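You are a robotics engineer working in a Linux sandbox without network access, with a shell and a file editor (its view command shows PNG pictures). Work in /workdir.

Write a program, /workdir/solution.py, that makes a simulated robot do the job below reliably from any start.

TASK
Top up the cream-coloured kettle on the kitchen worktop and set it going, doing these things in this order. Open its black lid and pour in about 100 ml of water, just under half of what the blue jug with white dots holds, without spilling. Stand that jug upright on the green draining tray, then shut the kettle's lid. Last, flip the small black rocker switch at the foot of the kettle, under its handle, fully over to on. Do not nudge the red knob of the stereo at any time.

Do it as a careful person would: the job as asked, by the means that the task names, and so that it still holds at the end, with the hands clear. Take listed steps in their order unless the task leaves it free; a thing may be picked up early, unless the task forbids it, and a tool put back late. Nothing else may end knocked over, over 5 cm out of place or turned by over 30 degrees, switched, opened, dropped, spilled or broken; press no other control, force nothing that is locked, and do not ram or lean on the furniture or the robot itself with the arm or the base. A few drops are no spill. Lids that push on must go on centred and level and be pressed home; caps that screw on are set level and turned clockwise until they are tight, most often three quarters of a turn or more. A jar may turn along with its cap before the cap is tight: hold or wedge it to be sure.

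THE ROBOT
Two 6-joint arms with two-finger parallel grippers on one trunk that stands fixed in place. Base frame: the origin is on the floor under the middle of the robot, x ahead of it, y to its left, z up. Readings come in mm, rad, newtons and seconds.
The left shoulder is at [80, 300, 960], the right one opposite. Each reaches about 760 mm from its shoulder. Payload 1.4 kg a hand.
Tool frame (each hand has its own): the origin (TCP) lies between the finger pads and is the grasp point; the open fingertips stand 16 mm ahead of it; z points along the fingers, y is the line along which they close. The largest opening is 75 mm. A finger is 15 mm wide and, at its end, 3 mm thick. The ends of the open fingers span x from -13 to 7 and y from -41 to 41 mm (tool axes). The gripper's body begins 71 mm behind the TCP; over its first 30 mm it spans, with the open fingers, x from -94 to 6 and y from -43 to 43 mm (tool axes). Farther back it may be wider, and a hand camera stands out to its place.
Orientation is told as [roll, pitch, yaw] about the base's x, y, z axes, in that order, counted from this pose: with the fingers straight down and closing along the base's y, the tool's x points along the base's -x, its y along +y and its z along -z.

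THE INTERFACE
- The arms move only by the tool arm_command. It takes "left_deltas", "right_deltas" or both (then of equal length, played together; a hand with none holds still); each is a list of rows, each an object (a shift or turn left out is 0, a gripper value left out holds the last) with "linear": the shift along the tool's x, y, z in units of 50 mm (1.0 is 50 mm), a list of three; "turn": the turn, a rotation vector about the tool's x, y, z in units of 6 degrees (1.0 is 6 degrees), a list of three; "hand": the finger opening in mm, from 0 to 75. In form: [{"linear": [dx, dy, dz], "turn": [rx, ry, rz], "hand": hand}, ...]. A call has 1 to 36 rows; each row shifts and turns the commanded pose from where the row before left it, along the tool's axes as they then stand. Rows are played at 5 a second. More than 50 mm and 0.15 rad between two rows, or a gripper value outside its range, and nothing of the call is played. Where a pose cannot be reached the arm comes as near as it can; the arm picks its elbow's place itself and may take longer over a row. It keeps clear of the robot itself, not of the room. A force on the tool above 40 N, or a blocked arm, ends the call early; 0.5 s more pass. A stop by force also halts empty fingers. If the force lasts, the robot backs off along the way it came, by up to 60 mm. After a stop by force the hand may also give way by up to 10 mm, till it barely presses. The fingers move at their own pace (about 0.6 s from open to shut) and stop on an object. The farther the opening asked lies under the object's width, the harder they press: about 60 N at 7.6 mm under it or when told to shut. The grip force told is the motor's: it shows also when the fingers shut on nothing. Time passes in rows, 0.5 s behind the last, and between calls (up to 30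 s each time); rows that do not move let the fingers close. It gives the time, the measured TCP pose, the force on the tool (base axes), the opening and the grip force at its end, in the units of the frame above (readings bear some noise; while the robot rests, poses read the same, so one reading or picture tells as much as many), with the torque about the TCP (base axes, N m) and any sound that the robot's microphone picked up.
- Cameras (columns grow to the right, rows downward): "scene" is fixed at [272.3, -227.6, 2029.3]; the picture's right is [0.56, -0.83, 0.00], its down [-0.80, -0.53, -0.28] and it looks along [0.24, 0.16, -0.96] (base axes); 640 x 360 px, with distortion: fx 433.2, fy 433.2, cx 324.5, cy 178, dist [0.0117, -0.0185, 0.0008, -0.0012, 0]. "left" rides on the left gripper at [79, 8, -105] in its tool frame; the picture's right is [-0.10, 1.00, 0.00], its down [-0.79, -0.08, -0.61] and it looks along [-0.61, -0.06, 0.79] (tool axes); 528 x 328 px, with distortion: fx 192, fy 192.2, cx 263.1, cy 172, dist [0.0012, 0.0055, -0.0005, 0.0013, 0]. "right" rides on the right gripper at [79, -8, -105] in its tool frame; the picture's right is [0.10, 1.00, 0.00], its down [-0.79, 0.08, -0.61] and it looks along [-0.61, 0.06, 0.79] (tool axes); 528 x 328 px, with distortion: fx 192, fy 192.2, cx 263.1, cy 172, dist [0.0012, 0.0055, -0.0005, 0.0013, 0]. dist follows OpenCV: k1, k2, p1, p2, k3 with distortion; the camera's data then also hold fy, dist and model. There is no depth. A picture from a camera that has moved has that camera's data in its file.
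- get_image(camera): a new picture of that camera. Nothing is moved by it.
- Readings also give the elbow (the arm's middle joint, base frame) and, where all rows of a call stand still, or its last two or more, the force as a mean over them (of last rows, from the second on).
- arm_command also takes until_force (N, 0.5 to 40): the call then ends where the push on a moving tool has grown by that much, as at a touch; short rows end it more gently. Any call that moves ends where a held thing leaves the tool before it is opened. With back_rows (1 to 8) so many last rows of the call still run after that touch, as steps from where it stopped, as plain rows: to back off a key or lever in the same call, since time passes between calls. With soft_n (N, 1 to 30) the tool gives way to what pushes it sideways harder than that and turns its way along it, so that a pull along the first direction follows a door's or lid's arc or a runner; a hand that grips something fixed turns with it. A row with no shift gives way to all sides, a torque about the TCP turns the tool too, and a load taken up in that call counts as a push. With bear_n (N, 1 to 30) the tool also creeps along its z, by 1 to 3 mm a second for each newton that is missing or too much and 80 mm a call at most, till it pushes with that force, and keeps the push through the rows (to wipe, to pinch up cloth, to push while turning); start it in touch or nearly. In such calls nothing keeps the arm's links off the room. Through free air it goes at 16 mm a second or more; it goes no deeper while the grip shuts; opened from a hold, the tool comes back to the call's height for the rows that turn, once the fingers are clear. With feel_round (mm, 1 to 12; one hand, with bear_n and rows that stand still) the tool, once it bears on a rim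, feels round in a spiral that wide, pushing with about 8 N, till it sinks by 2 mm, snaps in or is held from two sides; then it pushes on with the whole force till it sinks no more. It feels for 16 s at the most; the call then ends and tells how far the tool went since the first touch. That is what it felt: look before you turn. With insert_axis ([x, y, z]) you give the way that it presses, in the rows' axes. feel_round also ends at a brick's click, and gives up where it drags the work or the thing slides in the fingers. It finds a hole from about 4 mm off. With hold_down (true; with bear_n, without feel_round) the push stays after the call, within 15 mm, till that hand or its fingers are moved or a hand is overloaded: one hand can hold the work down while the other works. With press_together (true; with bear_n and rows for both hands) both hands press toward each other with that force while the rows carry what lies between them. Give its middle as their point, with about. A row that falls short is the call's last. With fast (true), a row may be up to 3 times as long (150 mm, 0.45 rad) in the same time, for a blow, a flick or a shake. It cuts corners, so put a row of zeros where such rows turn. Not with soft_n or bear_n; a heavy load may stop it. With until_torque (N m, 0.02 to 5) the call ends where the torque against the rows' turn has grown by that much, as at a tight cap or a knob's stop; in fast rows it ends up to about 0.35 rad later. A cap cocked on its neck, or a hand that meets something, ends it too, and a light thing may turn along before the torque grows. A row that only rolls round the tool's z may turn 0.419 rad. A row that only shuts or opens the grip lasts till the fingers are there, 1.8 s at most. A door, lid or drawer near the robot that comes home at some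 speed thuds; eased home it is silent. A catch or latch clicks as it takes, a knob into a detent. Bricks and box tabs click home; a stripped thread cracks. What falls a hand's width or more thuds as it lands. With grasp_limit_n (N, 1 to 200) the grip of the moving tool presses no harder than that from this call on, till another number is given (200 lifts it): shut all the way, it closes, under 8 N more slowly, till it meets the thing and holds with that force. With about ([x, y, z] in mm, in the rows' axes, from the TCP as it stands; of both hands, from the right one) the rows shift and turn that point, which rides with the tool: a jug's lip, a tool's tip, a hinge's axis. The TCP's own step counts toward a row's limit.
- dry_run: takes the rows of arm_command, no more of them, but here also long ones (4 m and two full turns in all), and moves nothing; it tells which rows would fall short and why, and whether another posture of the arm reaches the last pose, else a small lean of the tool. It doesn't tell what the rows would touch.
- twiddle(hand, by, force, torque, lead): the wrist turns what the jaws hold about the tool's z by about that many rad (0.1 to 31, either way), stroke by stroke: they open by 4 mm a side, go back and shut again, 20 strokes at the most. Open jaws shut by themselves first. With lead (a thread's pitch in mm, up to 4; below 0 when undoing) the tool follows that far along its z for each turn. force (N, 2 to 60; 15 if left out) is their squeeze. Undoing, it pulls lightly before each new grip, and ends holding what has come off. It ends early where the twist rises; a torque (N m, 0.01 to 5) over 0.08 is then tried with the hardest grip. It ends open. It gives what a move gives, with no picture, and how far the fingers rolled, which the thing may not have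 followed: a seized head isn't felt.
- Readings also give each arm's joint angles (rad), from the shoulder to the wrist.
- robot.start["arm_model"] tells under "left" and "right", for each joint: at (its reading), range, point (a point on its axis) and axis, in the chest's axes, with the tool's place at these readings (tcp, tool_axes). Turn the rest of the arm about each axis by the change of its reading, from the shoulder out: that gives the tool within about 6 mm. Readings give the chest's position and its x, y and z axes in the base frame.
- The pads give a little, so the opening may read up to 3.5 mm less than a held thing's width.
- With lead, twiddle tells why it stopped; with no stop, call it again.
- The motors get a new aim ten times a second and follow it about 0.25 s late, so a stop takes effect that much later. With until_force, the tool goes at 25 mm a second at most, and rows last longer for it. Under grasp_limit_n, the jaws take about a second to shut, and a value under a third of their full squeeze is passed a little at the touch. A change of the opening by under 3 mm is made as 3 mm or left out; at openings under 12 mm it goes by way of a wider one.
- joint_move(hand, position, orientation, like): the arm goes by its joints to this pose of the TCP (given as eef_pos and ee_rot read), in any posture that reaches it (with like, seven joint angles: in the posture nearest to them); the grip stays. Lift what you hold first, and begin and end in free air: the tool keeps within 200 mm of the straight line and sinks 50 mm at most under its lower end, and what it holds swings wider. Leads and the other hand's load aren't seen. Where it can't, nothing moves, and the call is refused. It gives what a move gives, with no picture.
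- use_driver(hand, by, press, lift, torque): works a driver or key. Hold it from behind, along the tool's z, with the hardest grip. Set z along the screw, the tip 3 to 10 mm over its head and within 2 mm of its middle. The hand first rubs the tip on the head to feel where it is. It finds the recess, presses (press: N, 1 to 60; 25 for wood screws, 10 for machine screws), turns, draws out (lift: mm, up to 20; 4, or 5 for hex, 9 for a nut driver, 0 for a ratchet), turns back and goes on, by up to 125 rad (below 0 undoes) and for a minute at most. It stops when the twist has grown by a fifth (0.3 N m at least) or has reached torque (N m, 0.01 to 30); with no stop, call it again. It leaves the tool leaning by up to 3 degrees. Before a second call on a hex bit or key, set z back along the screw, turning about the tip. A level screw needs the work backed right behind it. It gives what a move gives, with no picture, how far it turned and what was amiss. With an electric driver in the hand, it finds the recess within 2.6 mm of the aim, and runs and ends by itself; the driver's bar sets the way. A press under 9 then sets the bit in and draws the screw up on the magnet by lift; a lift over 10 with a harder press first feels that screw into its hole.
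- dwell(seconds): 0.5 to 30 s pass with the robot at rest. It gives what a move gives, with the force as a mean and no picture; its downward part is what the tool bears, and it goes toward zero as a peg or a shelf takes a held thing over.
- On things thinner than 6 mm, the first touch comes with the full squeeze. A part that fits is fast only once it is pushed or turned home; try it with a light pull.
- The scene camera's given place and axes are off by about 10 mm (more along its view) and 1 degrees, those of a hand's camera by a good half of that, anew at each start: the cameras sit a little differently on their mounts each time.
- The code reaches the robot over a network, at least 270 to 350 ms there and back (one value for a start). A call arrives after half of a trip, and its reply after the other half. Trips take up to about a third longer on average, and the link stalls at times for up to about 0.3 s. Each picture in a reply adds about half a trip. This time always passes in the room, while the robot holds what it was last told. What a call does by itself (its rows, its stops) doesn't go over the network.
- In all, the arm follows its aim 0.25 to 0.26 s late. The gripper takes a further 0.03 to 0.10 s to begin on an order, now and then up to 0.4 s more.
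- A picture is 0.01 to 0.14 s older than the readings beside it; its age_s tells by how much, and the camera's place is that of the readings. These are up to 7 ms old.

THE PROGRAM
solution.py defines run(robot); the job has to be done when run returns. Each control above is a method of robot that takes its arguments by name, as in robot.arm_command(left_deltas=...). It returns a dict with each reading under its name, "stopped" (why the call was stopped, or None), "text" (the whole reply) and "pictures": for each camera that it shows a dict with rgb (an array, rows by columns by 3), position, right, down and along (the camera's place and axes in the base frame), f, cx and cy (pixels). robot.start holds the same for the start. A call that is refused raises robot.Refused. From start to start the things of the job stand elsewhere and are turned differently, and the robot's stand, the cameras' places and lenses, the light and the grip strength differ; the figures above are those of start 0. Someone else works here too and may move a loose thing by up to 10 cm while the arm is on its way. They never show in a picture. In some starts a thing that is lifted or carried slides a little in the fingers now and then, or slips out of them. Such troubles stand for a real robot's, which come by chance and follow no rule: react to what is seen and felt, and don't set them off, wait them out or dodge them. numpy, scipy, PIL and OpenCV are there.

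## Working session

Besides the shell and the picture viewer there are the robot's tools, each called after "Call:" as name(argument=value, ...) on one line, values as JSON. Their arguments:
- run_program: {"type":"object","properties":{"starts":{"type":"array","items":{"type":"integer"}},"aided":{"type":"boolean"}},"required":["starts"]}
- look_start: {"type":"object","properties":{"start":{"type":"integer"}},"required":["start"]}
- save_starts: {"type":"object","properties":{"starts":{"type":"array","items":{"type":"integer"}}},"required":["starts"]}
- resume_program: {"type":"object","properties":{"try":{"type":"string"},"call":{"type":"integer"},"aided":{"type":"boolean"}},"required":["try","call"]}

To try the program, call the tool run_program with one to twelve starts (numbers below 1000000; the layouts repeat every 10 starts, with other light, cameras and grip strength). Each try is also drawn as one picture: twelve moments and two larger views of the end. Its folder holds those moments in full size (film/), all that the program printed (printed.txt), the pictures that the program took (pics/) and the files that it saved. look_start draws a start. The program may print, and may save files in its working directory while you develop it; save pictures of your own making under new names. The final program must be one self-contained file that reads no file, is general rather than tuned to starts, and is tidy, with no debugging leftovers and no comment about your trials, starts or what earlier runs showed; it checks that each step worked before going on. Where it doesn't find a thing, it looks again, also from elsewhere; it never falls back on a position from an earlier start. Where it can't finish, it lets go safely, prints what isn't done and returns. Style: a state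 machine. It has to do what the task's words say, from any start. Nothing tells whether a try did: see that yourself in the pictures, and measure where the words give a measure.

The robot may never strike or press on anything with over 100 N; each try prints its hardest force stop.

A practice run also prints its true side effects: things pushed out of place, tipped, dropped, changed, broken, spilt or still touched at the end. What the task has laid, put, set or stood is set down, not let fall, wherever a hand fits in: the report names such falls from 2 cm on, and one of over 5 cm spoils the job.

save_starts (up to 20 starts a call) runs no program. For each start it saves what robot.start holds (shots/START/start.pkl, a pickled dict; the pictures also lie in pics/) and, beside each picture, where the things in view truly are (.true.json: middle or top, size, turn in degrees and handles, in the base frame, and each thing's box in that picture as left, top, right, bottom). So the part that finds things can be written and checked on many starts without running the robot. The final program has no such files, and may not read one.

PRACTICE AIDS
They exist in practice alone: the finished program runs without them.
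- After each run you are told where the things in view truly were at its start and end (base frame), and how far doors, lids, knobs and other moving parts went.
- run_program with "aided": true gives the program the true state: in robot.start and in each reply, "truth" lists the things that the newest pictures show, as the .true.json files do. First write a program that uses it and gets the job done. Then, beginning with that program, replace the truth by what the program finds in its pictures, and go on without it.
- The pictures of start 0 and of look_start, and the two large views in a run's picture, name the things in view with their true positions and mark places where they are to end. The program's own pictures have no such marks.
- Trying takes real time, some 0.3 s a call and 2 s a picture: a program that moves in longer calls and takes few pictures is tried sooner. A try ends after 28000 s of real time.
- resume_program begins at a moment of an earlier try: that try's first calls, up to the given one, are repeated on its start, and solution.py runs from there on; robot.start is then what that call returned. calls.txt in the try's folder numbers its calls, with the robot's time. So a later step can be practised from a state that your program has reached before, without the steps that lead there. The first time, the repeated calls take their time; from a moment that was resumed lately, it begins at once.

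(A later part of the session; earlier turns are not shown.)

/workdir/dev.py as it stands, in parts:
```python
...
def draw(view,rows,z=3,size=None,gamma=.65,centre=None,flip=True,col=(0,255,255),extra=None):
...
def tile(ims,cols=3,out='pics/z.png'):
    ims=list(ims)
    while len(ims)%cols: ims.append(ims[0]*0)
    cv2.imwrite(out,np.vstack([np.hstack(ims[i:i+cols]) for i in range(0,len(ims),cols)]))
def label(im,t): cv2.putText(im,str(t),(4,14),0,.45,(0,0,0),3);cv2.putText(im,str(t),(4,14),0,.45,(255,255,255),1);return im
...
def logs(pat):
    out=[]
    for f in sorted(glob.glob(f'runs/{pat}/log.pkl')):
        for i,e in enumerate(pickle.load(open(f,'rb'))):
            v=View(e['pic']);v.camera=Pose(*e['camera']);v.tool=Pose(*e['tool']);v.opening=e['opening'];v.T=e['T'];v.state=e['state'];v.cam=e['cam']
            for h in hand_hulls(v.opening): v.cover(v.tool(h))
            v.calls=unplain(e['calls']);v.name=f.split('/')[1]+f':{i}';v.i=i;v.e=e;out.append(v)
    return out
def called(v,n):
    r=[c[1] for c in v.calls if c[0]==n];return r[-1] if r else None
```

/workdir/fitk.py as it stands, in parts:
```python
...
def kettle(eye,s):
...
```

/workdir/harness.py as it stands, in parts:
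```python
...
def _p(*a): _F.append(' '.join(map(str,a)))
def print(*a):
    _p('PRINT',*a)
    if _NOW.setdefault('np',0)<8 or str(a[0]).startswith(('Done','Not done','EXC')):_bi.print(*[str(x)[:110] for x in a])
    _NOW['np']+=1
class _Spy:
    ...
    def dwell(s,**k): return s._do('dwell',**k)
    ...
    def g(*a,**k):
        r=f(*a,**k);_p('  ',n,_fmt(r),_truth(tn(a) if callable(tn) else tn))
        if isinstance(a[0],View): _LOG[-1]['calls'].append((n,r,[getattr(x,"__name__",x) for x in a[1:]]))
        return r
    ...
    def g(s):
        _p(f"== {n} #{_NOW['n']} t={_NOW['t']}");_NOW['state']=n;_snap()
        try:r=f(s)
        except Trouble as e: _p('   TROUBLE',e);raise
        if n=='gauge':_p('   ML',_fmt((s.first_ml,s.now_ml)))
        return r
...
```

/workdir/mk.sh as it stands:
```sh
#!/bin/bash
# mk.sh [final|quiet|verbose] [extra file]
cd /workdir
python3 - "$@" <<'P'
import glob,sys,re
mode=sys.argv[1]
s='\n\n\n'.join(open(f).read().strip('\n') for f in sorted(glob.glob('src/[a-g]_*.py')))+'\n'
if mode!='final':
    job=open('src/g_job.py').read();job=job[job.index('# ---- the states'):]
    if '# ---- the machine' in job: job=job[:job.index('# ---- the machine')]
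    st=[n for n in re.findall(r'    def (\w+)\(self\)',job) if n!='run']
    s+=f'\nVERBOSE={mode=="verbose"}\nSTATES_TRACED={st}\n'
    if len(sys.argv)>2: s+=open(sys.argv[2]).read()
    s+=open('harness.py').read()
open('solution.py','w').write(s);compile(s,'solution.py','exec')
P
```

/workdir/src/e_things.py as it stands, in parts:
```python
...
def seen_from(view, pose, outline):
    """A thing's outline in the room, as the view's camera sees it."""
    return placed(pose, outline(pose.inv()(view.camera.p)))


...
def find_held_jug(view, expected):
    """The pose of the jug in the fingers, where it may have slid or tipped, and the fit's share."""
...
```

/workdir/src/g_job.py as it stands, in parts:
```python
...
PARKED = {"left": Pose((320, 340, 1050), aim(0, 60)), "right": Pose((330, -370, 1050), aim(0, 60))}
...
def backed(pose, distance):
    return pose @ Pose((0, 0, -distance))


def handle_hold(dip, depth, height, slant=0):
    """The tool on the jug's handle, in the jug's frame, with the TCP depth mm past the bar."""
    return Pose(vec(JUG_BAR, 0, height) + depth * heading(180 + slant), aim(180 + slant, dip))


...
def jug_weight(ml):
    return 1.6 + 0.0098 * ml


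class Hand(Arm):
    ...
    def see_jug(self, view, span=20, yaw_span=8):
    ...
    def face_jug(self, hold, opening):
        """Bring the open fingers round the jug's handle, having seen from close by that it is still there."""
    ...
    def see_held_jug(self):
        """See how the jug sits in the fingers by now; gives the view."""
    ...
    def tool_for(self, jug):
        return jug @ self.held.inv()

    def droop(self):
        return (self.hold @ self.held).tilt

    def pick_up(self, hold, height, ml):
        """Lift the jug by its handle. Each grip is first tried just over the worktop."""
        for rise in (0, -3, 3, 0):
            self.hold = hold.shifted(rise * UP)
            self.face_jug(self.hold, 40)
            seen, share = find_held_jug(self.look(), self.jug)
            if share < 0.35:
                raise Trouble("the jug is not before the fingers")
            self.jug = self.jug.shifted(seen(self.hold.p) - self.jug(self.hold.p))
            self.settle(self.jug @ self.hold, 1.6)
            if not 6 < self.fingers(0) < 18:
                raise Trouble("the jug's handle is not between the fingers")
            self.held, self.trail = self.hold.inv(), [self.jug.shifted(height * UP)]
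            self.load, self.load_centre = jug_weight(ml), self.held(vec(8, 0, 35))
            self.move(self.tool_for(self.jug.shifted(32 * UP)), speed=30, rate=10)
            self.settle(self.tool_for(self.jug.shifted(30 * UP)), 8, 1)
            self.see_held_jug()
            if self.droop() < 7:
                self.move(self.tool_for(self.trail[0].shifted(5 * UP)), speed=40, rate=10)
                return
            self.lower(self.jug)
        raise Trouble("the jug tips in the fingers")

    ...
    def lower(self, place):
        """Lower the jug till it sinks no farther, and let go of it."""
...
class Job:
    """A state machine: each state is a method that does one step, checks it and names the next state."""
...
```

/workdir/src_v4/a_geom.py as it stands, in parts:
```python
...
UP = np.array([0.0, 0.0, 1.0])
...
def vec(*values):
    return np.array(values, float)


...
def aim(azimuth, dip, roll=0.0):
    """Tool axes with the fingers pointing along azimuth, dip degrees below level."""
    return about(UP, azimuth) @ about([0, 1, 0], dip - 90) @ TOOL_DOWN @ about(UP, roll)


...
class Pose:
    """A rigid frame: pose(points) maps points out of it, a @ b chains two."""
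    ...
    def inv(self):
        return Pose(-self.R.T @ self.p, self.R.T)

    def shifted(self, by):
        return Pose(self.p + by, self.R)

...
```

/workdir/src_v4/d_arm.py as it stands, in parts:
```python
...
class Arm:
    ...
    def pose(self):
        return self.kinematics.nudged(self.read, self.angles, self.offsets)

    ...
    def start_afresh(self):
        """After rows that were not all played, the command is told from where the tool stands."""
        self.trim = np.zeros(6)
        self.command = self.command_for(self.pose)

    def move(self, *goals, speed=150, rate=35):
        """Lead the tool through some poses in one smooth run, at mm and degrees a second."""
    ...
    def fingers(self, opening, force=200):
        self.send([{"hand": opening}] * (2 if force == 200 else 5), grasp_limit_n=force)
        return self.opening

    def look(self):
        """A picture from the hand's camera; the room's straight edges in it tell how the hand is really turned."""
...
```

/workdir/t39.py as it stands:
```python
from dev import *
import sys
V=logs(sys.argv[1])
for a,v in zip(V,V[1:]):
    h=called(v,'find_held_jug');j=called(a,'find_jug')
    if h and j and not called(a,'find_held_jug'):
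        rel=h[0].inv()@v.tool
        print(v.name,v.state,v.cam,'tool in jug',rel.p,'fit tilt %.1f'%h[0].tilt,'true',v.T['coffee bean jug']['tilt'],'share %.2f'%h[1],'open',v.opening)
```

Call:
run_program(starts=[20,21,22,24], aided=true)

```text
start 20: the program ran to its end; ended at 409 s after 198 calls; force stops 0; side effects: none; picture: runs/025_start20/film.png
truly, at the start (base frame, mm): kettle lid middle [611.0, 117.0, 1045.0], turned to -0.0 degrees (shut 0.0, open 82.0); coffee bean jug middle [676.0, -60.0, 875.0], turned 180.0 degrees; kettle middle [610.0, 89.0, 944.0], turned -90.0 degrees; draining tray middle [685.0, -338.0, 842.0], turned -58.0 degrees; kettle switch middle [513.0, 65.0, 868.0], turned to -0.0 degrees (shut 0.0, open 14.0); stereo power knob middle [727.0, 255.0, 1020.0], turned to 0.0 degrees (shut 0.0, open 70.0); honey jar middle [560.0, 380.0, 883.0], turned -120.0 degrees; honey jar lid middle [560.0, 380.0, 936.0], turned -120.0 degrees; far kitchen drawer middle [657.0, -360.0, 725.0], slid to 0.0 (shut 0.0, open 343.0); low crate middle [585.0, 470.0, 915.0], turned -90.0 degrees; kettle base middle [610.0, 120.0, 841.0], turned -90.0 degrees; cream tub middle [610.0, 540.0, 897.0], turned -140.0 degrees; cream tub cap middle [610.0, 540.0, 957.0], turned -140.0 degrees; near kitchen drawer middle [657.0, 480.0, 725.0], slid to 0.0 (shut 0.0, open 343.0); near cassette flap middle [731.0, 225.0, 911.0], turned to -0.0 degrees (shut 0.0, open 38.0)
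truly, at the end (base frame, mm): kettle lid middle [611.0, 116.0, 1045.0], turned to -0.0 degrees (shut 0.0, open 82.0); coffee bean jug middle [680.0, -342.0, 879.0], turned -180.0 degrees; kettle middle [611.0, 88.0, 944.0], turned -90.0 degrees; draining tray middle [685.0, -338.0, 842.0], turned -58.0 degrees; kettle switch middle [515.0, 65.0, 859.0], turned to 14.0 degrees (shut 0.0, open 14.0); stereo power knob middle [727.0, 255.0, 1020.0], turned to 0.0 degrees (shut 0.0, open 70.0); honey jar lid middle [560.0, 380.0, 936.0], turned -120.0 degrees; honey jar middle [560.0, 380.0, 883.0], turned -120.0 degrees; low crate middle [585.0, 470.0, 915.0], turned -90.0 degrees; cream tub cap middle [610.0, 540.0, 957.0], turned -140.0 degrees; cream tub middle [610.0, 540.0, 897.0], turned -140.0 degrees; kettle base middle [610.0, 120.0, 841.0], turned -90.0 degrees; stereo volume knob middle [727.0, 160.0, 1020.0], turned to 0.0 degrees (shut 0.0, open 240.0); near cassette flap middle [731.0, 225.0, 911.0], turned to -0.0 degrees (shut 0.0, open 38.0)
truly, parts that move: kettle lid turns from 0 (shut) to 82 (open) degrees: -0 at the start, -0 to 82 on the way, -0 at the end; kettle switch turns from 0 (shut) to 14 (open) degrees: -0 at the start, -0 to 14 on the way, 14 at the end; stereo power knob turns from 0 (shut) to 70 (open) degrees: 0 at the start, 0 to 0 on the way, 0 at the end; far kitchen drawer slides from 0 (shut) to 343 (open) mm: 0 at the start, 0 to 0 on the way, 0 at the end; near kitchen drawer slides from 0 (shut) to 343 (open) mm: 0 at the start, 0 to 0 on the way, 0 at the end; near cassette flap turns from 0 (shut) to 38 (open) degrees: -0 at the start, -0 to -0 on the way, -0 at the end; stereo volume knob turns from 0 (shut) to 240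 (open) degrees: 0 at the start, 0 to 0 on the way, 0 at the end; stereo tuning knob turns from 0 (shut) to 270 (open) degrees: 0 at the start, 0 to 0 on the way, 0 at the end
Done.

start 21: the program ran to its end; ended at 279 s after 135 calls; force stops 0; side effects: bean jug tipped; spilled 104 ml or g; bean jug is still touched; something was spilt; picture: runs/025_start21/film.png
truly, at the start (base frame, mm): kettle lid middle [611.0, 217.0, 1045.0], turned to -0.0 degrees (shut 0.0, open 82.0); coffee bean jug middle [676.0, 40.0, 875.0], turned 180.0 degrees; kettle middle [610.0, 189.0, 944.0], turned -90.0 degrees; draining tray middle [705.0, -217.0, 842.0], turned 106.0 degrees; kettle switch middle [513.0, 165.0, 868.0], turned to -0.0 degrees (shut 0.0, open 14.0); stereo power knob middle [727.0, 355.0, 1020.0], turned to 0.0 degrees (shut 0.0, open 70.0); kettle base middle [610.0, 220.0, 841.0], turned -90.0 degrees; honey jar middle [560.0, 480.0, 883.0], turned -120.0 degrees; honey jar lid middle [560.0, 480.0, 936.0], turned -120.0 degrees; far kitchen drawer middle [657.0, -260.0, 725.0], slid to 0.0 (shut 0.0, open 343.0); low crate middle [585.0, 570.0, 915.0], turned -90.0 degrees; near cassette flap middle [731.0, 325.0, 911.0], turned to -0.0 degrees (shut 0.0, open 38.0); middle kitchen drawer middle [657.0, 160.0, 725.0], slid to 0.0 (shut 0.0, open 343.0); far cassette flap middle [731.0, 195.0, 911.0], turned to -0.0 degrees (shut 0.0, open 38.0); stereo volume knob middle [727.0, 260.0, 1020.0], turned to 0.0 degrees (shut 0.0, open 240.0); stereo tuning knob middle [727.0, 165.0, 1020.0], turned to 0.0 degrees (shut 0.0, open 270.0)
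truly, at the end (base frame, mm): kettle lid middle [614.0, 162.0, 1102.0], turned to 81.8 degrees (shut 0.0, open 82.0); coffee bean jug middle [470.0, 18.0, 890.0], turned 97.0 degrees; kettle middle [613.0, 184.0, 944.0], turned -89.0 degrees; draining tray middle [705.0, -217.0, 842.0], turned 106.0 degrees; kettle switch middle [517.0, 158.0, 868.0], turned to 0.0 degrees (shut 0.0, open 14.0); stereo power knob middle [727.0, 355.0, 1020.0], turned to 0.0 degrees (shut 0.0, open 70.0); kettle base middle [611.0, 220.0, 841.0], turned -91.0 degrees; stereo tuning knob middle [727.0, 165.0, 1020.0], turned to 0.0 degrees (shut 0.0, open 270.0); far cassette flap middle [731.0, 195.0, 911.0], turned to -0.0 degrees (shut 0.0, open 38.0); middle kitchen drawer middle [657.0, 160.0, 725.0], slid to 0.0 (shut 0.0, open 343.0); stereo volume knob middle [727.0, 260.0, 1020.0], turned to 0.0 degrees (shut 0.0, open 240.0); near cassette flap middle [731.0, 325.0, 911.0], turned to -0.0 degrees (shut 0.0, open 38.0); far kitchen drawer middle [657.0, -260.0, 725.0], slid to 0.0 (shut 0.0, open 343.0); stereo middle [869.0, 260.0, 998.0], turned -90.0 degrees
truly, parts that move: kettle lid turns from 0 (shut) to 82 (open) degrees: -0 at the start, -0 to 82 on the way, 81.8 at the end; kettle switch turns from 0 (shut) to 14 (open) degrees: -0 at the start, -0 to -0 on the way, 0 at the end; stereo power knob turns from 0 (shut) to 70 (open) degrees: 0 at the start, 0 to 0 on the way, 0 at the end; far kitchen drawer slides from 0 (shut) to 343 (open) mm: 0 at the start, 0 to 0 on the way, 0 at the end; near cassette flap turns from 0 (shut) to 38 (open) degrees: -0 at the start, -0 to -0 on the way, -0 at the end; middle kitchen drawer slides from 0 (shut) to 343 (open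) mm: 0 at the start, 0 to 0 on the way, 0 at the end; far cassette flap turns from 0 (shut) to 38 (open) degrees: -0 at the start, -0 to -0 on the way, -0 at the end; stereo volume knob turns from 0 (shut) to 240 (open) degrees: 0 at the start, 0 to 0 on the way, 0 at the end
In pour: the left hand does not get where it should.
While clearing out: the left arm was stopped: stopped in row 6 (left hand): the arm was blocked; the commanded
While clearing out: the left hand does not get where it should.
While clearing out: the left arm was stopped: stopped in row 6 (left hand): the arm was blocked; the commanded
While clearing out: the left hand does not get where it should.
Not done: pour in the water; stand the jug on the tray; shut the lid; switch the kettle on.

start 22: the program ran to its end; ended at 413 s after 198 calls; force stops 0; side effects: none; picture: runs/025_start22/film.png
truly, at the start (base frame, mm): kettle lid middle [611.0, 217.0, 1045.0], turned to -0.0 degrees (shut 0.0, open 82.0); coffee bean jug middle [676.0, 40.0, 875.0], turned 180.0 degrees; kettle middle [610.0, 189.0, 944.0], turned -90.0 degrees; draining tray middle [622.0, -278.0, 842.0], turned -22.0 degrees; kettle switch middle [513.0, 165.0, 868.0], turned to -0.0 degrees (shut 0.0, open 14.0); stereo power knob middle [727.0, 355.0, 1020.0], turned to 0.0 degrees (shut 0.0, open 70.0); kettle base middle [610.0, 220.0, 841.0], turned -90.0 degrees; honey jar middle [568.0, 482.0, 883.0], turned -119.0 degrees; honey jar lid middle [568.0, 482.0, 936.0], turned -119.0 degrees; far kitchen drawer middle [657.0, -260.0, 725.0], slid to 0.0 (shut 0.0, open 343.0); near cassette flap middle [731.0, 325.0, 911.0], turned to -0.0 degrees (shut 0.0, open 38.0); middle kitchen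 drawer middle [657.0, 160.0, 725.0], slid to 0.0 (shut 0.0, open 343.0); low crate middle [593.0, 574.0, 915.0], turned -88.0 degrees; far cassette flap middle [731.0, 195.0, 911.0], turned to -0.0 degrees (shut 0.0, open 38.0); stereo volume knob middle [727.0, 260.0, 1020.0], turned to 0.0 degrees (shut 0.0, open 240.0); stereo tuning knob middle [727.0, 165.0, 1020.0], turned to 0.0 degrees (shut 0.0, open 270.0)
truly, at the end (base frame, mm): kettle lid middle [611.0, 216.0, 1045.0], turned to -0.0 degrees (shut 0.0, open 82.0); coffee bean jug middle [603.0, -288.0, 879.0], turned 179.0 degrees; kettle middle [611.0, 188.0, 944.0], turned -90.0 degrees; draining tray middle [622.0, -278.0, 842.0], turned -22.0 degrees; kettle switch middle [515.0, 165.0, 859.0], turned to 14.0 degrees (shut 0.0, open 14.0); stereo power knob middle [727.0, 355.0, 1020.0], turned to 0.0 degrees (shut 0.0, open 70.0); honey jar lid middle [568.0, 482.0, 936.0], turned -119.0 degrees; honey jar middle [568.0, 482.0, 883.0], turned -119.0 degrees; kettle base middle [610.0, 220.0, 841.0], turned -90.0 degrees; low crate middle [593.0, 574.0, 915.0], turned -88.0 degrees; stereo volume knob middle [727.0, 260.0, 1020.0], turned to 0.0 degrees (shut 0.0, open 240.0); cream tub cap middle [614.0, 643.0, 957.0], turned -139.0 degrees; near cassette flap middle [731.0, 325.0, 911.0], turned to -0.0 degrees (shut 0.0, open 38.0); stereo tuning knob middle [727.0, 165.0, 1020.0], turned to 0.0 degrees (shut 0.0, open 270.0)
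truly, parts that move: kettle lid turns from 0 (shut) to 82 (open) degrees: -0 at the start, -0 to 82 on the way, -0 at the end; kettle switch turns from 0 (shut) to 14 (open) degrees: -0 at the start, -0 to 14 on the way, 14 at the end; stereo power knob turns from 0 (shut) to 70 (open) degrees: 0 at the start, 0 to 0 on the way, 0 at the end; far kitchen drawer slides from 0 (shut) to 343 (open) mm: 0 at the start, 0 to 0 on the way, 0 at the end; near cassette flap turns from 0 (shut) to 38 (open) degrees: -0 at the start, -0 to -0 on the way, -0 at the end; middle kitchen drawer slides from 0 (shut) to 343 (open) mm: 0 at the start, 0 to 0 on the way, 0 at the end; far cassette flap turns from 0 (shut) to 38 (open) degrees: -0 at the start, -0 to -0 on the way, -0 at the end; stereo volume knob turns from 0 (shut) to 240 (open) degrees: 0 at the start, 0 to 0 on the way, 0 at the end
Done.

start 24: the program ran to its end; ended at 411 s after 194 calls; force stops 0; side effects: none; picture: runs/025_start24/film.png
truly, at the start (base frame, mm): kettle lid middle [611.0, 167.0, 1045.0], turned to -0.0 degrees (shut 0.0, open 82.0); coffee bean jug middle [676.0, -10.0, 875.0], turned 180.0 degrees; kettle middle [610.0, 139.0, 944.0], turned -90.0 degrees; draining tray middle [641.0, -310.0, 842.0], turned 142.0 degrees; kettle switch middle [513.0, 115.0, 868.0], turned to -0.0 degrees (shut 0.0, open 14.0); stereo power knob middle [727.0, 305.0, 1020.0], turned to 0.0 degrees (shut 0.0, open 70.0); honey jar middle [560.0, 430.0, 883.0], turned -120.0 degrees; honey jar lid middle [560.0, 430.0, 936.0], turned -120.0 degrees; far kitchen drawer middle [657.0, -310.0, 725.0], slid to 0.0 (shut 0.0, open 343.0); kettle base middle [610.0, 170.0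, 841.0], turned -90.0 degrees; low crate middle [585.0, 520.0, 915.0], turned -90.0 degrees; cream tub middle [610.0, 590.0, 897.0], turned -140.0 degrees; near cassette flap middle [731.0, 275.0, 911.0], turned to -0.0 degrees (shut 0.0, open 38.0); middle kitchen drawer middle [657.0, 110.0, 725.0], slid to 0.0 (shut 0.0, open 343.0)
truly, at the end (base frame, mm): kettle lid middle [612.0, 167.0, 1045.0], turned to -0.0 degrees (shut 0.0, open 82.0); coffee bean jug middle [618.0, -319.0, 879.0], turned -178.0 degrees; kettle middle [611.0, 139.0, 944.0], turned -90.0 degrees; draining tray middle [641.0, -310.0, 842.0], turned 142.0 degrees; kettle switch middle [515.0, 116.0, 859.0], turned to 14.0 degrees (shut 0.0, open 14.0); stereo power knob middle [727.0, 305.0, 1020.0], turned to 0.0 degrees (shut 0.0, open 70.0); honey jar lid middle [560.0, 430.0, 936.0], turned -120.0 degrees; honey jar middle [560.0, 430.0, 883.0], turned -120.0 degrees; low crate middle [585.0, 520.0, 915.0], turned -90.0 degrees; cream tub cap middle [610.0, 590.0, 957.0], turned -140.0 degrees; kettle base middle [610.0, 170.0, 841.0], turned -90.0 degrees; cream tub middle [610.0, 590.0, 897.0], turned -140.0 degrees; stereo volume knob middle [727.0, 210.0, 1020.0], turned to 0.0 degrees (shut 0.0, open 240.0); near cassette flap middle [731.0, 275.0, 911.0], turned to -0.0 degrees (shut 0.0, open 38.0)
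truly, parts that move: kettle lid turns from 0 (shut) to 82 (open) degrees: -0 at the start, -0 to 82 on the way, -0 at the end; kettle switch turns from 0 (shut) to 14 (open) degrees: -0 at the start, -0 to 14 on the way, 14 at the end; stereo power knob turns from 0 (shut) to 70 (open) degrees: 0 at the start, 0 to 0 on the way, 0 at the end; far kitchen drawer slides from 0 (shut) to 343 (open) mm: 0 at the start, 0 to 0 on the way, 0 at the end; near cassette flap turns from 0 (shut) to 38 (open) degrees: -0 at the start, -0 to -0 on the way, -0 at the end; middle kitchen drawer slides from 0 (shut) to 343 (open) mm: 0 at the start, 0 to 0 on the way, 0 at the end; stereo volume knob turns from 0 (shut) to 240 (open) degrees: 0 at the start, 0 to 0 on the way, 0 at the end; stereo tuning knob turns from 0 (shut) to 270 (open) degrees: 0 at the start, 0 to 0 on the way, 0 at the end
Done.
```

```bash
cd /workdir && ./sm.sh 025; python3 t39.py '025*'; awk '/== pour/{c++} c==1' runs/025_start21/log.txt | cut -c1-200 | tail -n +8 | head -60
```

```text
-- runs/025_start20

 find_kettle#2 open_lid#4 A-1.00/0.55=-0.0 g22.5 A82.00/0.70=82.0 find_jug#23 j0.68 approach_jug#25 j0.77 free_handle#27 j0.69 g13.0 j0.66 fetch_jug#39 j0.69 h3/0/0.56 g10.4 h1/1/0.75 h1/0/0.84 j0.70 
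 gauge#66 j0.76 a0.73 w55.86/0.22 j0.71 a0.71 w56.24/0.26 ML (161.34, 161.34) 
 pour#76 j0.83 j0.77 h1/0/0.43 g10.1 h4/0/0.77 h2/4/0.71 h37/38/0.82 h75/76/0.56 h76/76/0.64 h0/5/0.59 j0.71 
 gauge#121 j0.64 a0.63 w22.58/0.49 j0.75 a0.74 w23.42/0.50 ML (161.34, 51.92) 
 stand_jug#130 j0.77 h0/0/0.56 g10.4 h2/0/0.77 h1/3/0.74 h1/3/0.87 j0.82 j0.88 shut_lid#164 A83.00/0.70=81.8 g23.1 A-1.00/0.57=-0.0 switch_on#182 A-1.00/0.91=0.0 g0.3 A13.00/0.77=14.0 calls 198 t 409.3 cpu 24.060107306
-- runs/025_start21

 find_kettle#2 open_lid#4 A-2.00/0.58=-0.0 g23.0 A82.00/0.71=82.0 find_jug#20 j0.51 approach_jug#22 j0.79 free_handle#24 j0.64 g13.3 j0.70 fetch_jug#36 j0.78 h1/0/0.62 g10.4 h1/0/0.88 h1/1/0.94 j0.71 
 gauge#59 j0.75 a0.69 w55.63/0.28 j0.70 a0.72 w56.37/0.28 ML (161.34, 161.34) 
 pour#69 j0.84 j0.76 h1/0/0.46 g11.2 h5/4/0.63 h41/54/0.14 h58/71/0.13 h75/87/0.06 h76/87/0.08 h3/72/0.06 TROUBLE the left hand does not get where it should h9/78/0.04 h8/81/0.03 TEXT 115 ['stopped in row 6 (left hand): the arm was blocked; the commanded pose is now th h7/81/0.02 h4/82/0.03 h11/85/0.00 TEXT 125 ['stopped in row 6 (left hand): the arm was blocked; the commanded pose is now th h29/88/0.02 h28/88/0.04 calls 135 t 279.1 cpu 17.668834059
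-- runs/025_start22

 find_kettle#2 open_lid#4 A-1.00/0.60=-0.0 g23.0 A83.00/0.71=82.0 find_jug#20 j0.53 approach_jug#22 j0.79 free_handle#24 j0.57 g13.0 j0.76 fetch_jug#38 j0.76 h1/0/0.62 g11.2 h1/10/0.62 h5/9/0.82 j0.74 
 gauge#67 j0.80!y-7 a0.79 w56.99/0.26 j0.68 a0.67 w54.54/0.22 ML (161.34, 161.34) 
 pour#77 j0.83 j0.65 h0/0/0.48 g10.4 h1/1/0.76 h3/1/0.66 h38/38/0.82 h76/76/0.79 h75/76/0.68 h1/5/0.62 j0.66 
 gauge#122 j0.82 a0.80 w25.03/0.44 j0.69 a0.66 w25.48/0.42 ML (161.34, 60.25) 
 stand_jug#132 j0.84 h3/0/0.61 g10.6 h2/0/0.86 h3/2/0.94 h2/6/0.93 j0.89 j0.92 shut_lid#166 A83.00/0.72=81.9 g23.0 A-2.00/0.55=-0.0 switch_on#182 A-1.00/0.96=0.0 g0.0 A13.00/0.82=14.0 calls 198 t 412.4 cpu 22.979380284
-- runs/025_start24

 find_kettle#2 open_lid#4 A-2.00/0.57=-0.0 g22.9 A84.00/0.78=82.0 find_jug#22 j0.59 approach_jug#24 j0.76 free_handle#26 j0.63 g13.9 j0.66 fetch_jug#39 j0.73 h1/0/0.53 g10.5 h2/1/0.81 h1/1/0.85 j0.71 
 gauge#68 j0.78 a0.77 w56.20/0.29 j0.72 a0.71 w56.27/0.25 ML (161.34, 161.34) 
 pour#78 j0.81 j0.68 h4/0/0.53 g10.8 h1/0/0.76 h3/1/0.83 h38/39/0.85 h76/76/0.89 h75/76/0.69 h1/6/0.73 j0.71 
 gauge#123 j0.65 a0.67 w22.42/0.54 j0.72 a0.73 w23.39/0.46 ML (161.34, 51.92) 
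 stand_jug#132 j0.72 h3/0/0.49 g10.2 h1/1/0.78 h1/2/0.92 h1/3/0.89 j0.80 j0.87 shut_lid#163 A84.00/0.80=81.8 g22.9 A-2.00/0.58=-0.0 switch_on#179 A-2.00/0.92=0.0 g0.0 A14.00/0.76=14.0 calls 194 t 410.5 cpu 23.917624936
025_start20:9 fetch_jug right tool in jug [66.32  4.42 60.55] fit tilt 3.3 true 0 share 0.56 open 39.9
025_start20:17 pour left tool in jug [74.01  2.54 44.13] fit tilt 0.9 true 0 share 0.43 open 39.5
025_start20:29 stand_jug right tool in jug [71.22  0.02 58.75] fit tilt 0.5 true 0 share 0.56 open 40.5
025_start21:9 fetch_jug right tool in jug [67.24  1.09 60.37] fit tilt 0.7 true 0 share 0.62 open 40.3
025_start21:17 pour left tool in jug [69.1   3.12 48.58] fit tilt 1.0 true 0 share 0.46 open 40.0
025_start22:9 fetch_jug right tool in jug [69.79 -1.81 55.03] fit tilt 0.7 true 0 share 0.62 open 39.8
025_start22:17 pour left tool in jug [72.3   2.13 46.27] fit tilt 0.0 true 0 share 0.48 open 40.0
025_start22:29 stand_jug right tool in jug [67.17  2.59 61.76] fit tilt 3.3 true 0 share 0.61 open 40.1
025_start24:9 fetch_jug right tool in jug [72.29 -0.39 48.48] fit tilt 0.6 true 0 share 0.53 open 40.0
025_start24:17 pour left tool in jug [67.99  3.56 43.69] fit tilt 3.6 true 0 share 0.53 open 40.0
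025_start24:29 stand_jug right tool in jug [65.77  2.64 56.75] fit tilt 3.2 true 0 share 0.49 open 39.4
   find_kettle (P([614.  217.2 831.7] yaw -90.7 tilt 0.0), 0.85)  TRUE [610.  220.3] z 846.0 yaw -90.0 tilt 0
   find_jug (P([554.6  19.7 829.6] yaw -176.3 tilt 0.0), 0.76)  TRUE [554.4  22.6] z 830.0 yaw -176.0 tilt 0
    move l #76 [459.6  13.7 882.3] err [-3.  2. -3.] [0.8 0.2 0.3] trim [-0.7 -0.3 -4. ] lag 3 F [-2.3, 1.2, 2.0]
    move l #77 [459.6  13.7 882.3] err [-0.9 -0.3 -0.4] [ 0.2 -0.2  0. ] trim [ 1.7 -1.9 -1.6] lag 3 F [-2.6, 1.1, 0.6]
    move l #78 [486.7  15.4 875.6] err [-0.4 -0.9  2.1] [ 0.1 -0.2 -0.1] trim [ 1.5 -1.7 -1.5] lag 4 F [-2.9, 2.6, 1.0]
  look17 left #79 t=164.2 at [487.5  14.5 877.9] offs [ 0.5  0.4 -0.5  0.5  1.5  1.6] open 40.0
   find_held_jug (P([555.5  21.  828.1] yaw -177.0 tilt 1.0), 0.46)  TRUE [554.4  22.6] z 830.0 yaw -176.0 tilt 0
    move l #80 [488.4  17.7 875.3] err [ 1.7 -0.7  0.5] [-0.2 -0.5  0.1] trim [ 2.2  0.8 -3.5] lag 4 F [-1.3, 1.2, 2.1]
    move l #81 [488.4  17.7 875.3] err [ 1.4 -0.2 -1.3] [-0.2 -0.1 -0.3] trim [ 0.9  1.4 -3.9] lag 3 F [-0.1, -0.9, 0.1]
    move l #82 [488.4  17.7 875.3] err [-1.2  1.7 -4.4] [ 0.5  0.4 -0.1] trim [-0.2  1.5 -2.8] lag 2 F [-3.4, 3.4, 1.0]
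    move l #83 [488.4  17.7 875.3] err [-1.   1.7 -4.1] [ 0.5  0.4 -0.1] trim [0.8 0.1 0.7] lag 5 F [-0.5, -0.1, -2.0]
   shut 11.2 60.1
    move l #85 [488.4  17.7 907.3] err [-0.9  1.6 -6.5] [0.1 0.6 0. ] trim [0.7 0.1 0.6] lag 37 F [0.7, 0.3, -6.1]
  look18 left #86 t=175.8 at [488.7  19.  900.7] offs [ 0.5  0.5 -0.6  0.7  1.6  1.6] open 11.2
   find_held_jug (P([553.2  23.5 854. ] yaw -176.4 tilt 4.8), 0.63)  TRUE [554.5  25.2] z 850.0 yaw -177.0 tilt 4
    move l #87 [488.1  17.6 910.5] err [ 6.9 -3.9 15.3] [-3.2 -1.9  0.3] trim [0.7 0.1 0.6] lag 13 F [2.7, -1.6, -1.8]
    move l #88 [ 548.5  236.9 1114.9] err [ 0.5 -1.9 35.2] [-1.5 -6.1 -0.4] trim [0. 0. 0.] lag 8 F [-7.1, -0.2, -1.0]
  look19 left #89 t=185.8 at [ 550.   234.1 1149.9] offs [ 0.6  0.6 -0.8  0.8  1.9  2. ] open 11.2
   find_held_jug (P([ 574.8  236.1 1066.1] yaw 177.1 tilt 41.1), 0.14)  TRUE [561.5 234.2] z 1024.0 yaw 178.0 tilt 54
    move l #90 [ 548.5  236.9 1114.9] err [ 1.7 -2.9 34.4] [-1.3 -5.9 -0.6] trim [ -1.1   2.  -22.1] lag 16 F [1.5, -1.3, 3.6]
    move l #91 [ 548.5  236.9 1114.9] err [ 1.6 -2.2 34. ] [-0.7 -5.8 -0.7] trim [ -2.2   3.8 -22.2] lag 16 F [1.4, -0.6, 2.2]
    move l #92 [ 548.5  236.9 1114.9] err [ 1.7 -2.  33.7] [-0.6 -5.8 -0.5] trim [ -3.1   5.  -22.3] lag 16 F [-0.8, -0.5, 3.3]
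    move l #93 [ 548.5  236.9 1114.9] err [ 1.6 -1.8 33.8] [-0.6 -5.8 -0.5] trim [ -3.9   5.9 -22.3] lag 16 F [1.4, -1.2, 3.1]
    move l #94 [ 548.5  260.7 1112.3] err [-2.2  6.1  5.2] [ 0.4 -0.6  0.8] trim [ -3.2   4.8 -18.3] lag 15 F [0.2, 1.0, 0.1]
  look20 left #95 t=197.8 at [ 546.9  267.6 1117.1] offs [ 0.7  0.5 -0.7  0.7  2.   2. ] open 11.2
   find_held_jug (P([ 558.3  323.8 1056.3] yaw -144.4 tilt 58.2), 0.13)  TRUE [544.2 320.5] z 1003.0 yaw -129.0 tilt 71
   find_kettle (P([621.1 219.9 832.5] yaw -93.3 tilt 0.0), 0.77)  TRUE [615.6 221.3] z 846.0 yaw -93.0 tilt 0
    move l #96 [ 555.1  263.4 1113. ] err [-5.   4.6 -3.1] [0.5 0.3 1. ] trim [ -3.2   4.8 -18.1] lag 24 F [-4.7, -0.1, -4.4]
    move l #97 [ 555.1  263.4 1113. ] err [0.2 0.8 2.2] [ 0.3 -0.4 -0.1] trim [  0.8   1.1 -15.5] lag 21 F [-5.1, 1.2, -2.0]
    move l #98 [ 555.1  263.7 1103.6] err [1.6 3.3 0.4] [ 0.1  0.5 -0.2] trim [  0.8   1.1 -15.3] lag 8 F [0.4, 0.2, 0.8]
  look21 left #99 t=209.9 at [ 556.   268.4 1104.5] offs [ 0.7  0.2 -0.3  0.3  2.2  2.1] open 11.2
   find_held_jug (P([ 627.   311.3 1089.9] yaw 179.8 tilt 75.3), 0.06)  TRUE [551.9 338.7] z 1047.0 yaw -119.0 tilt 87
    move l #100 [ 555.1  263.7 1103.6] err [ 0.4 -0.5 -0.8] [-0.   0.1 -0.1] trim [  0.1  -2.7 -16. ] lag 8 F [-2.2, 2.3, -1.1]
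  look22 left #102 t=215.2 at [ 555.6  264.2 1103. ] offs [ 0.7  0.1 -0.1  0.1  2.1  2. ] open 11.2
   find_held_jug (P([ 626.4  305.7 1088.8] yaw 180.0 tilt 75.6), 0.08)  TRUE [552.9 333.7] z 1045.0 yaw -119.0 tilt 87
    move l #103 [ 555.1  239.5 1115.7] err [ 1.4 27.5 -4.8] [4.6 0.8 6.5] trim [  0.1  -2.5 -14.8] lag 35 F [-0.7, 2.9, -2.6]
    move l #105 [488.1  17.6 905.5] err [ 4.  -1.2 32.3] [-3.1 -4.1  1. ] trim [ 0. -0. -0.] lag 15 F [-4.3, 3.6, 5.1]
    move l #106 [488.1  17.6 905.5] err [ 4.1 -1.2 32.3] [-3.2 -4.1  0.9] trim [ 0. -0. -0.] lag 15 F [-4.3, 3.1, 6.3]
  look23 left #107 t=231.6 at [493.7  15.7 937. ] offs [ 0.6  0.2 -0.3  0.3  1.8  1.5] open 11.2
   find_held_jug (P([563.6  22.9 885.1] yaw -175.9 tilt 3.0), 0.06)  TRUE [494.4  21.4] z 819.0 yaw -174.0 tilt 72
    move l #108 [488.1  17.6 900.5] err [ 8.1 -0.3 34.6] [-3.9 -5.1  2. ] trim [ -3.9   1.3 -21.8] lag 40 F [-3.8, 3.2, 5.7]
    move l #109 [488.1  17.6 900.5] err [ 6.8 -3.5 34.9] [-3.5 -4.9  1.1] trim [ -9.2   1.4 -22. ] lag 41 F [-0.1, -0.1, 5.5]
   TROUBLE the left hand does not get where it should
PRINT In pour: the left hand does not get where it should.
  look24 left #111 t=238.6 at [501.2  15.6 933. ] offs [ 0.8  0.2 -0.2  0.2  2.4  1.7] open 11.5
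   find_held_jug (P([574.2  18.3 901.2] yaw -173.2 tilt 9.3), 0.04)  TRUE [500.5  21.2] z 823.0 yaw -177.0 tilt 78
    move l #112 [488.1  17.6 905.5] err [12.3 -5.3 23.9] [-5.  -5.1  0.9] trim [0. 0. 0.] lag 10 F [1.1, 1.3, 10.7]
    move l #113 [488.1  17.6 905.5] err [12.2 -5.5 24. ] [-5.  -5.1  0.9] trim [0. 0. 0.] lag 10 F [2.2, 2.2, 10.4]
  look25 left #114 t=243.0 at [500.1  12.4 930.5] offs [ 0.9  0.  -0.   0.   2.7  2. ] open 11.2
   find_held_jug (P([572.3  12.2 894.3] yaw -175.2 tilt 7.5), 0.03)  TRUE [499.5  17.4] z 824.0 yaw -179.0 tilt 81
   TEXT 115 ['stopped in row 6 (left hand): the arm was blocked; the commanded pose is now the measured one']
PRINT While clearing out: the left arm was stopped: stopped in row 6 (left hand): the arm was blocked; the commanded pose is now the measured one.
  look26 left #116 t=246.4 at [501.9  13.2 933.4] offs [ 1.   0.3 -0.4  0.4  2.8  1.9] open 11.2
   find_held_jug (P([575.4  12.4 896.3] yaw -174.5 tilt 6.9), 0.02)  TRUE [499.5  17. ] z 824.0 yaw -180.0 tilt 81
    move l #117 [488.1  17.6 905.5] err [10.6 -5.  25.8] [-4.3 -4.1  0.7] trim [0. 0. 0.] lag 10 F [1.6, -1.4, 2.3]
    move l #118 [488.1  17.6 905.5] err [10.5 -5.1 25.9] [-4.3 -4.1  0.7] trim [0. 0. 0.] lag 11 F [2.4, -0.7, 2.8]
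  look27 left #119 t=250.4 at [500.   12.8 931.3] offs [ 1.   0.3 -0.4  0.4  2.7  1.9] open 11.2
   find_held_jug (P([569.5  19.  891.3] yaw -175.7 tilt 4.5), 0.03)  TRUE [496.5  16.2] z 824.0 yaw 178.0 tilt 82
    move l #120 [488.1  17.6 900.5] err [ 8.3 -4.9 29.4] [-4.5 -4.5  0.6] trim [ -8.5   3.5 -22.1] lag 37 F [2.5, -0.2, 7.9]
    move l #121 [488.1  17.6 900.5] err [ 5.4 -3.6 29.3] [-4.3 -3.9  0. ] trim [-13.8   6.7 -22.7] lag 38 F [2.9, -1.9, 5.6]
```

View /workdir/runs/025_start21/film.png

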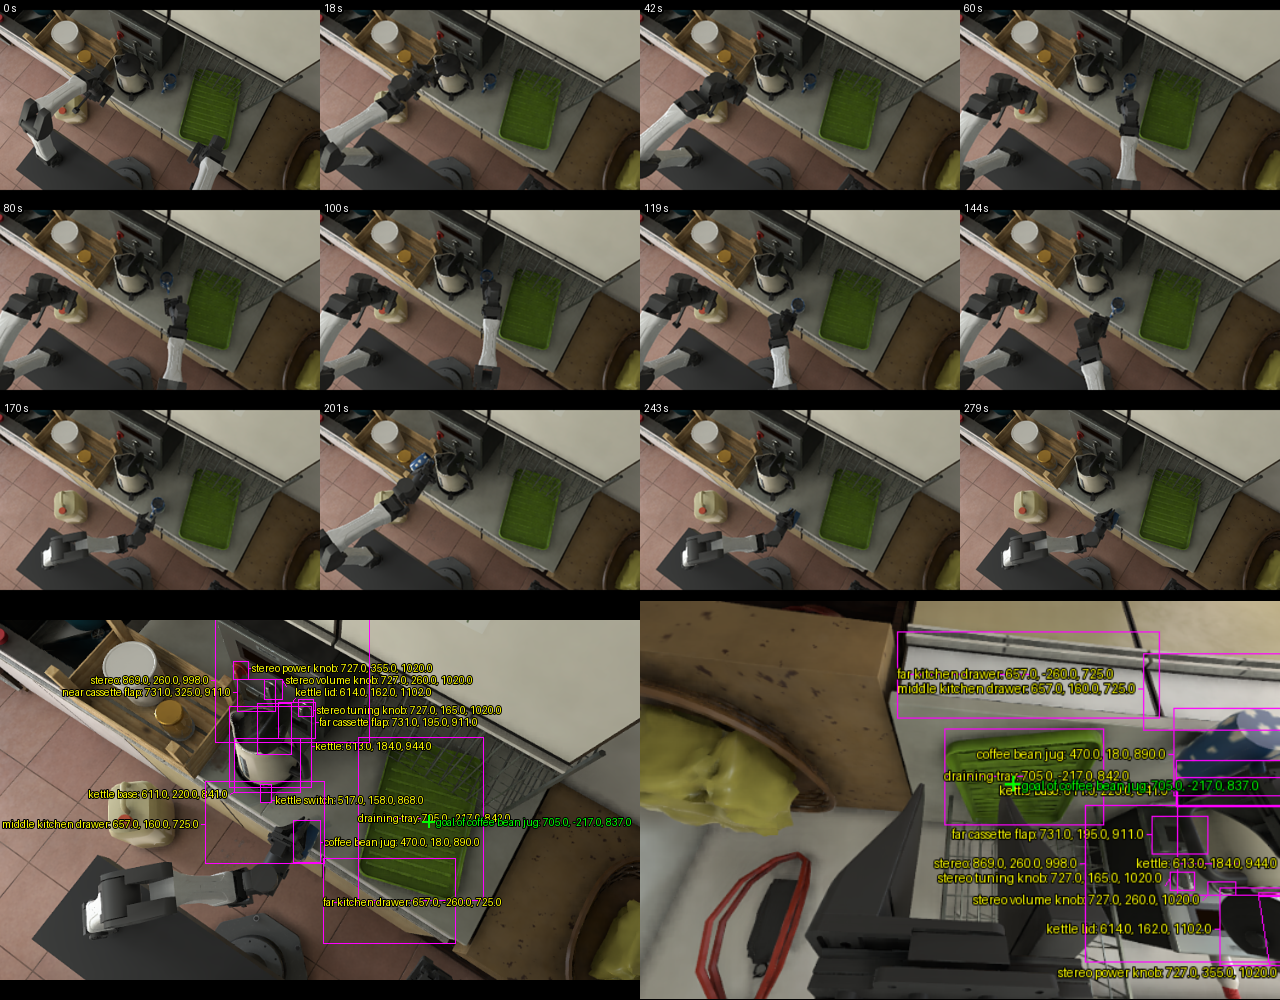

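```bash
cd /workdir && cat > t39.py <<'P'
from dev import *
import sys
V=logs(sys.argv[1]);ims=[]
for p,a,v in zip(V,V[1:],V[2:]):
    h=called(v,'find_held_jug');g=called(a,'find_held_jug');j=called(p,'find_jug')
    if h and g and a.opening>30:
        print(v.name[4:],v.state[:5],v.cam[0],'by far look',(j[0].inv()@a.tool).p,'near',(g[0].inv()@a.tool).p,'%.2f'%g[1],'after',(h[0].inv()@v.tool).p,'%.2f'%h[1],'tilt %.1f'%h[0].tilt,v.T['coffee bean jug']['tilt'],'open',v.opening)
        if len(ims)<12 and (a.cam=='left' or 'start22' in a.name or 'start24:9' in a.name):
            ims+=[label(draw(a,seen_from(a,g[0],jug_outline),z=2,size=(160,150)),a.name[4:]),draw(v,seen_from(v,h[0],jug_outline),z=2,size=(160,150))]
tile(ims,4)
P
python3 t39.py '025*'
```

```text
start20:10 fetch r by far look [65.75  2.22 56.86] near [66.32  4.42 60.55] 0.56 after [66.24 -0.25 51.4 ] 0.75 tilt 0.7 1 open 10.4
start20:18 pour l by far look [67.91  0.08 46.74] near [74.01  2.54 44.13] 0.43 after [60.65 -0.13 45.14] 0.77 tilt 3.8 0 open 10.1
start20:30 stand r by far look [69.86  0.73 54.97] near [71.22  0.02 58.75] 0.56 after [65.49  1.49 53.21] 0.77 tilt 1.5 0 open 10.4
start21:10 fetch r by far look [67.83  0.28 57.5 ] near [67.24  1.09 60.37] 0.62 after [66.09 -0.28 49.88] 0.88 tilt 0.8 0 open 10.4
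start21:18 pour l by far look [67.24  0.92 48.31] near [69.1   3.12 48.58] 0.46 after [68.3   0.07 41.22] 0.63 tilt 4.8 4 open 11.2
start22:10 fetch r by far look [67.89 -1.29 54.67] near [69.79 -1.81 55.03] 0.62 after [65.93 -1.91 55.85] 0.62 tilt 1.2 10 open 11.2
start22:18 pour l by far look [68.28 -0.68 45.74] near [72.3   2.13 46.27] 0.48 after [64.28 -0.33 45.34] 0.76 tilt 1.3 1 open 10.4
start22:30 stand r by far look [69.45 -0.04 57.02] near [67.17  2.59 61.76] 0.61 after [70.    1.06 49.68] 0.86 tilt 1.6 0 open 10.6
start24:10 fetch r by far look [67.45  0.9  49.92] near [72.29 -0.39 48.48] 0.53 after [65.8  -0.5  52.11] 0.81 tilt 1.5 1 open 10.5
start24:18 pour l by far look [67.99  0.81 47.56] near [67.99  3.56 43.69] 0.53 after [65.08 -2.21 48.85] 0.76 tilt 0.8 0 open 10.8
start24:30 stand r by far look [67.5   0.44 54.45] near [65.77  2.64 56.75] 0.49 after [63.26 -0.49 55.7 ] 0.78 tilt 1.2 1 open 10.2
```

View /workdir/pics/z.png

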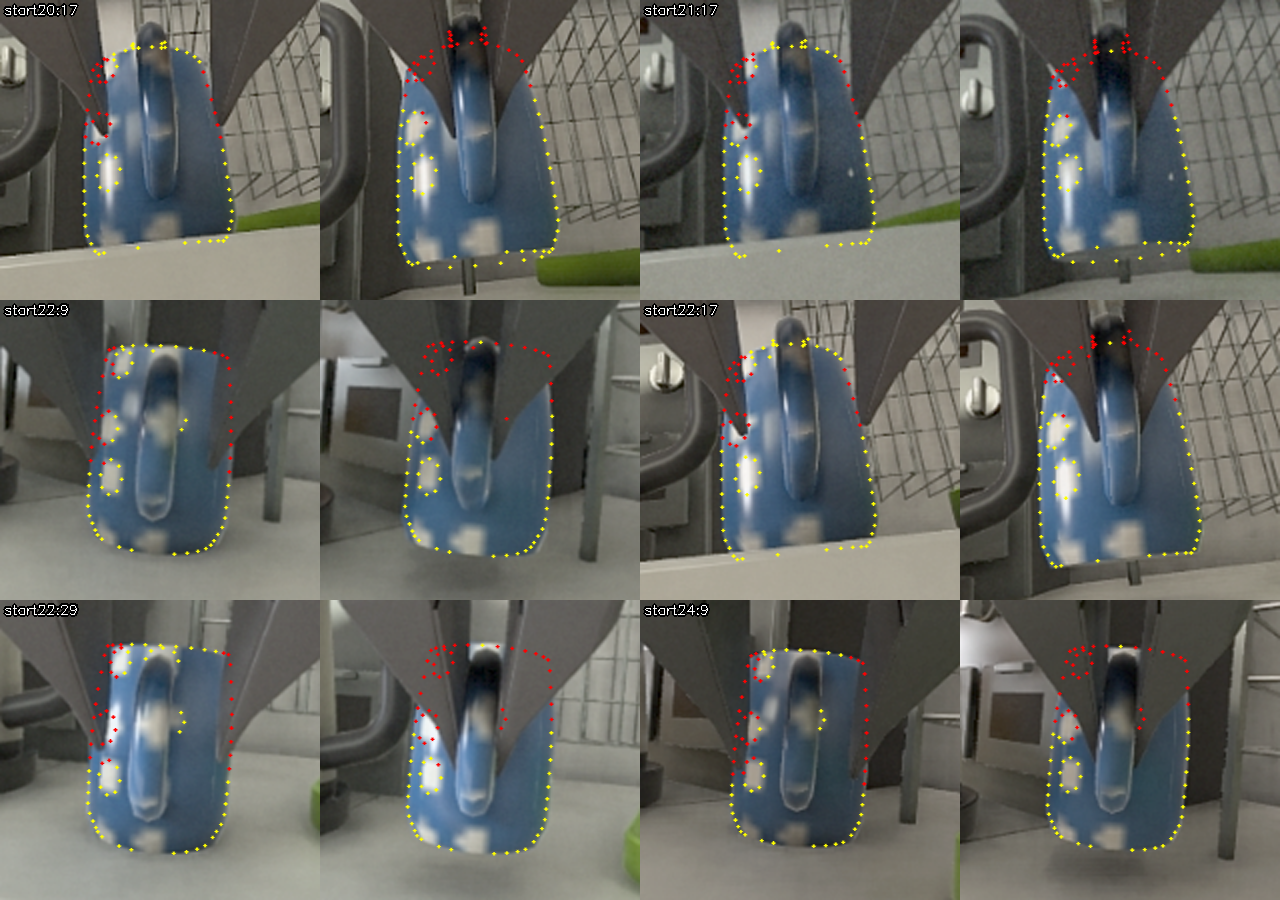

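```bash
cd /workdir && python3 - <<'P'
p='src/g_job.py';s=open(p).read()
a=s.index("            seen, share = find_held_jug(self.look(), self.jug)");b=s.index("            if not 6 < self.fingers(0) < 18:")
s=s[:a]+s[b:]
open(p,'w').write(s)
P
cat > x_deep.py <<'P'
SHALLOW=handle_hold(37,8,57)
CARRYING_HOLD=SHALLOW
def _deep(job):
    true=_T['kettle']['centre'][1];tray=[t for k,t in _T.items() if 'tray' in k][0]['yaw']
    name,F={-58:('left',20),106:('right',20),-22:('left',60),142:('right',60)}[int(tray)]
    h=getattr(job,name)
    if name=='left':
        job.right.move(PARKED['right'])
        h.jug=job.right.jug.shifted(h.kettle.p-job.right.kettle.p)
        h.move(Pose(h.jug.p+[-150,0,190],aim(0,30)));h.see_jug(h.look(),30)
        H=[(14,d,z) for d,z in((26,50),(26,44),(26,56),(22,50),(30,50),(26,62),(22,44),(22,56),(26,38),(30,44),(30,56),(18,48))]
    else:
        H=[(37,d,z) for d,z in((26,58),(26,52),(26,64),(22,58),(30,58),(26,46),(22,52),(22,64),(26,70),(30,52),(30,64),(18,56))]
    home=h.jug
    for hh in H:
        try:
            hold=handle_hold(*hh);h.hold=hold
            h.face_jug(hold,36)
            err=h.jug.inv()(h.pose.p)-hold.p
            o=h.fingers(0,F) if F<60 else h.fingers(0)
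            h.look();t0=_T['coffee bean jug']['tilt']
            h.held=hold.inv();h.load,h.load_centre=jug_weight(166),h.held(vec(8,0,35))
            h.move(h.tool_for(h.jug.shifted(48*UP)),speed=40,rate=10)
            job.robot.dwell(seconds=1)
            h.see_held_jug();t=_T['coffee bean jug']
            _p('RES',name,F,hh,'err',err,'open',o,'tilt0',t0,'tilt',t['tilt'],'lift',t['foot_top_z'][0]-830,'fit',h.held.inv().p,'droop %.0f'%h.droop())
            h.lower(home)
            if not h.see_jug(h.look(),30):_p('RES lost')
        except Trouble as e:
            _p('RES',hh,'TROUBLE',e);h.start_afresh();h.fingers(40);h.move(backed(h.pose,55),speed=60);h.see_jug(h.look(),30)
    return 'done'
Job.gauge=_deep
Job.open_lid=lambda job:(job.left.move(PARKED['left']),'find_jug')[1]
P
./mk.sh quiet x_deep.py
```

```text
(no output)
```

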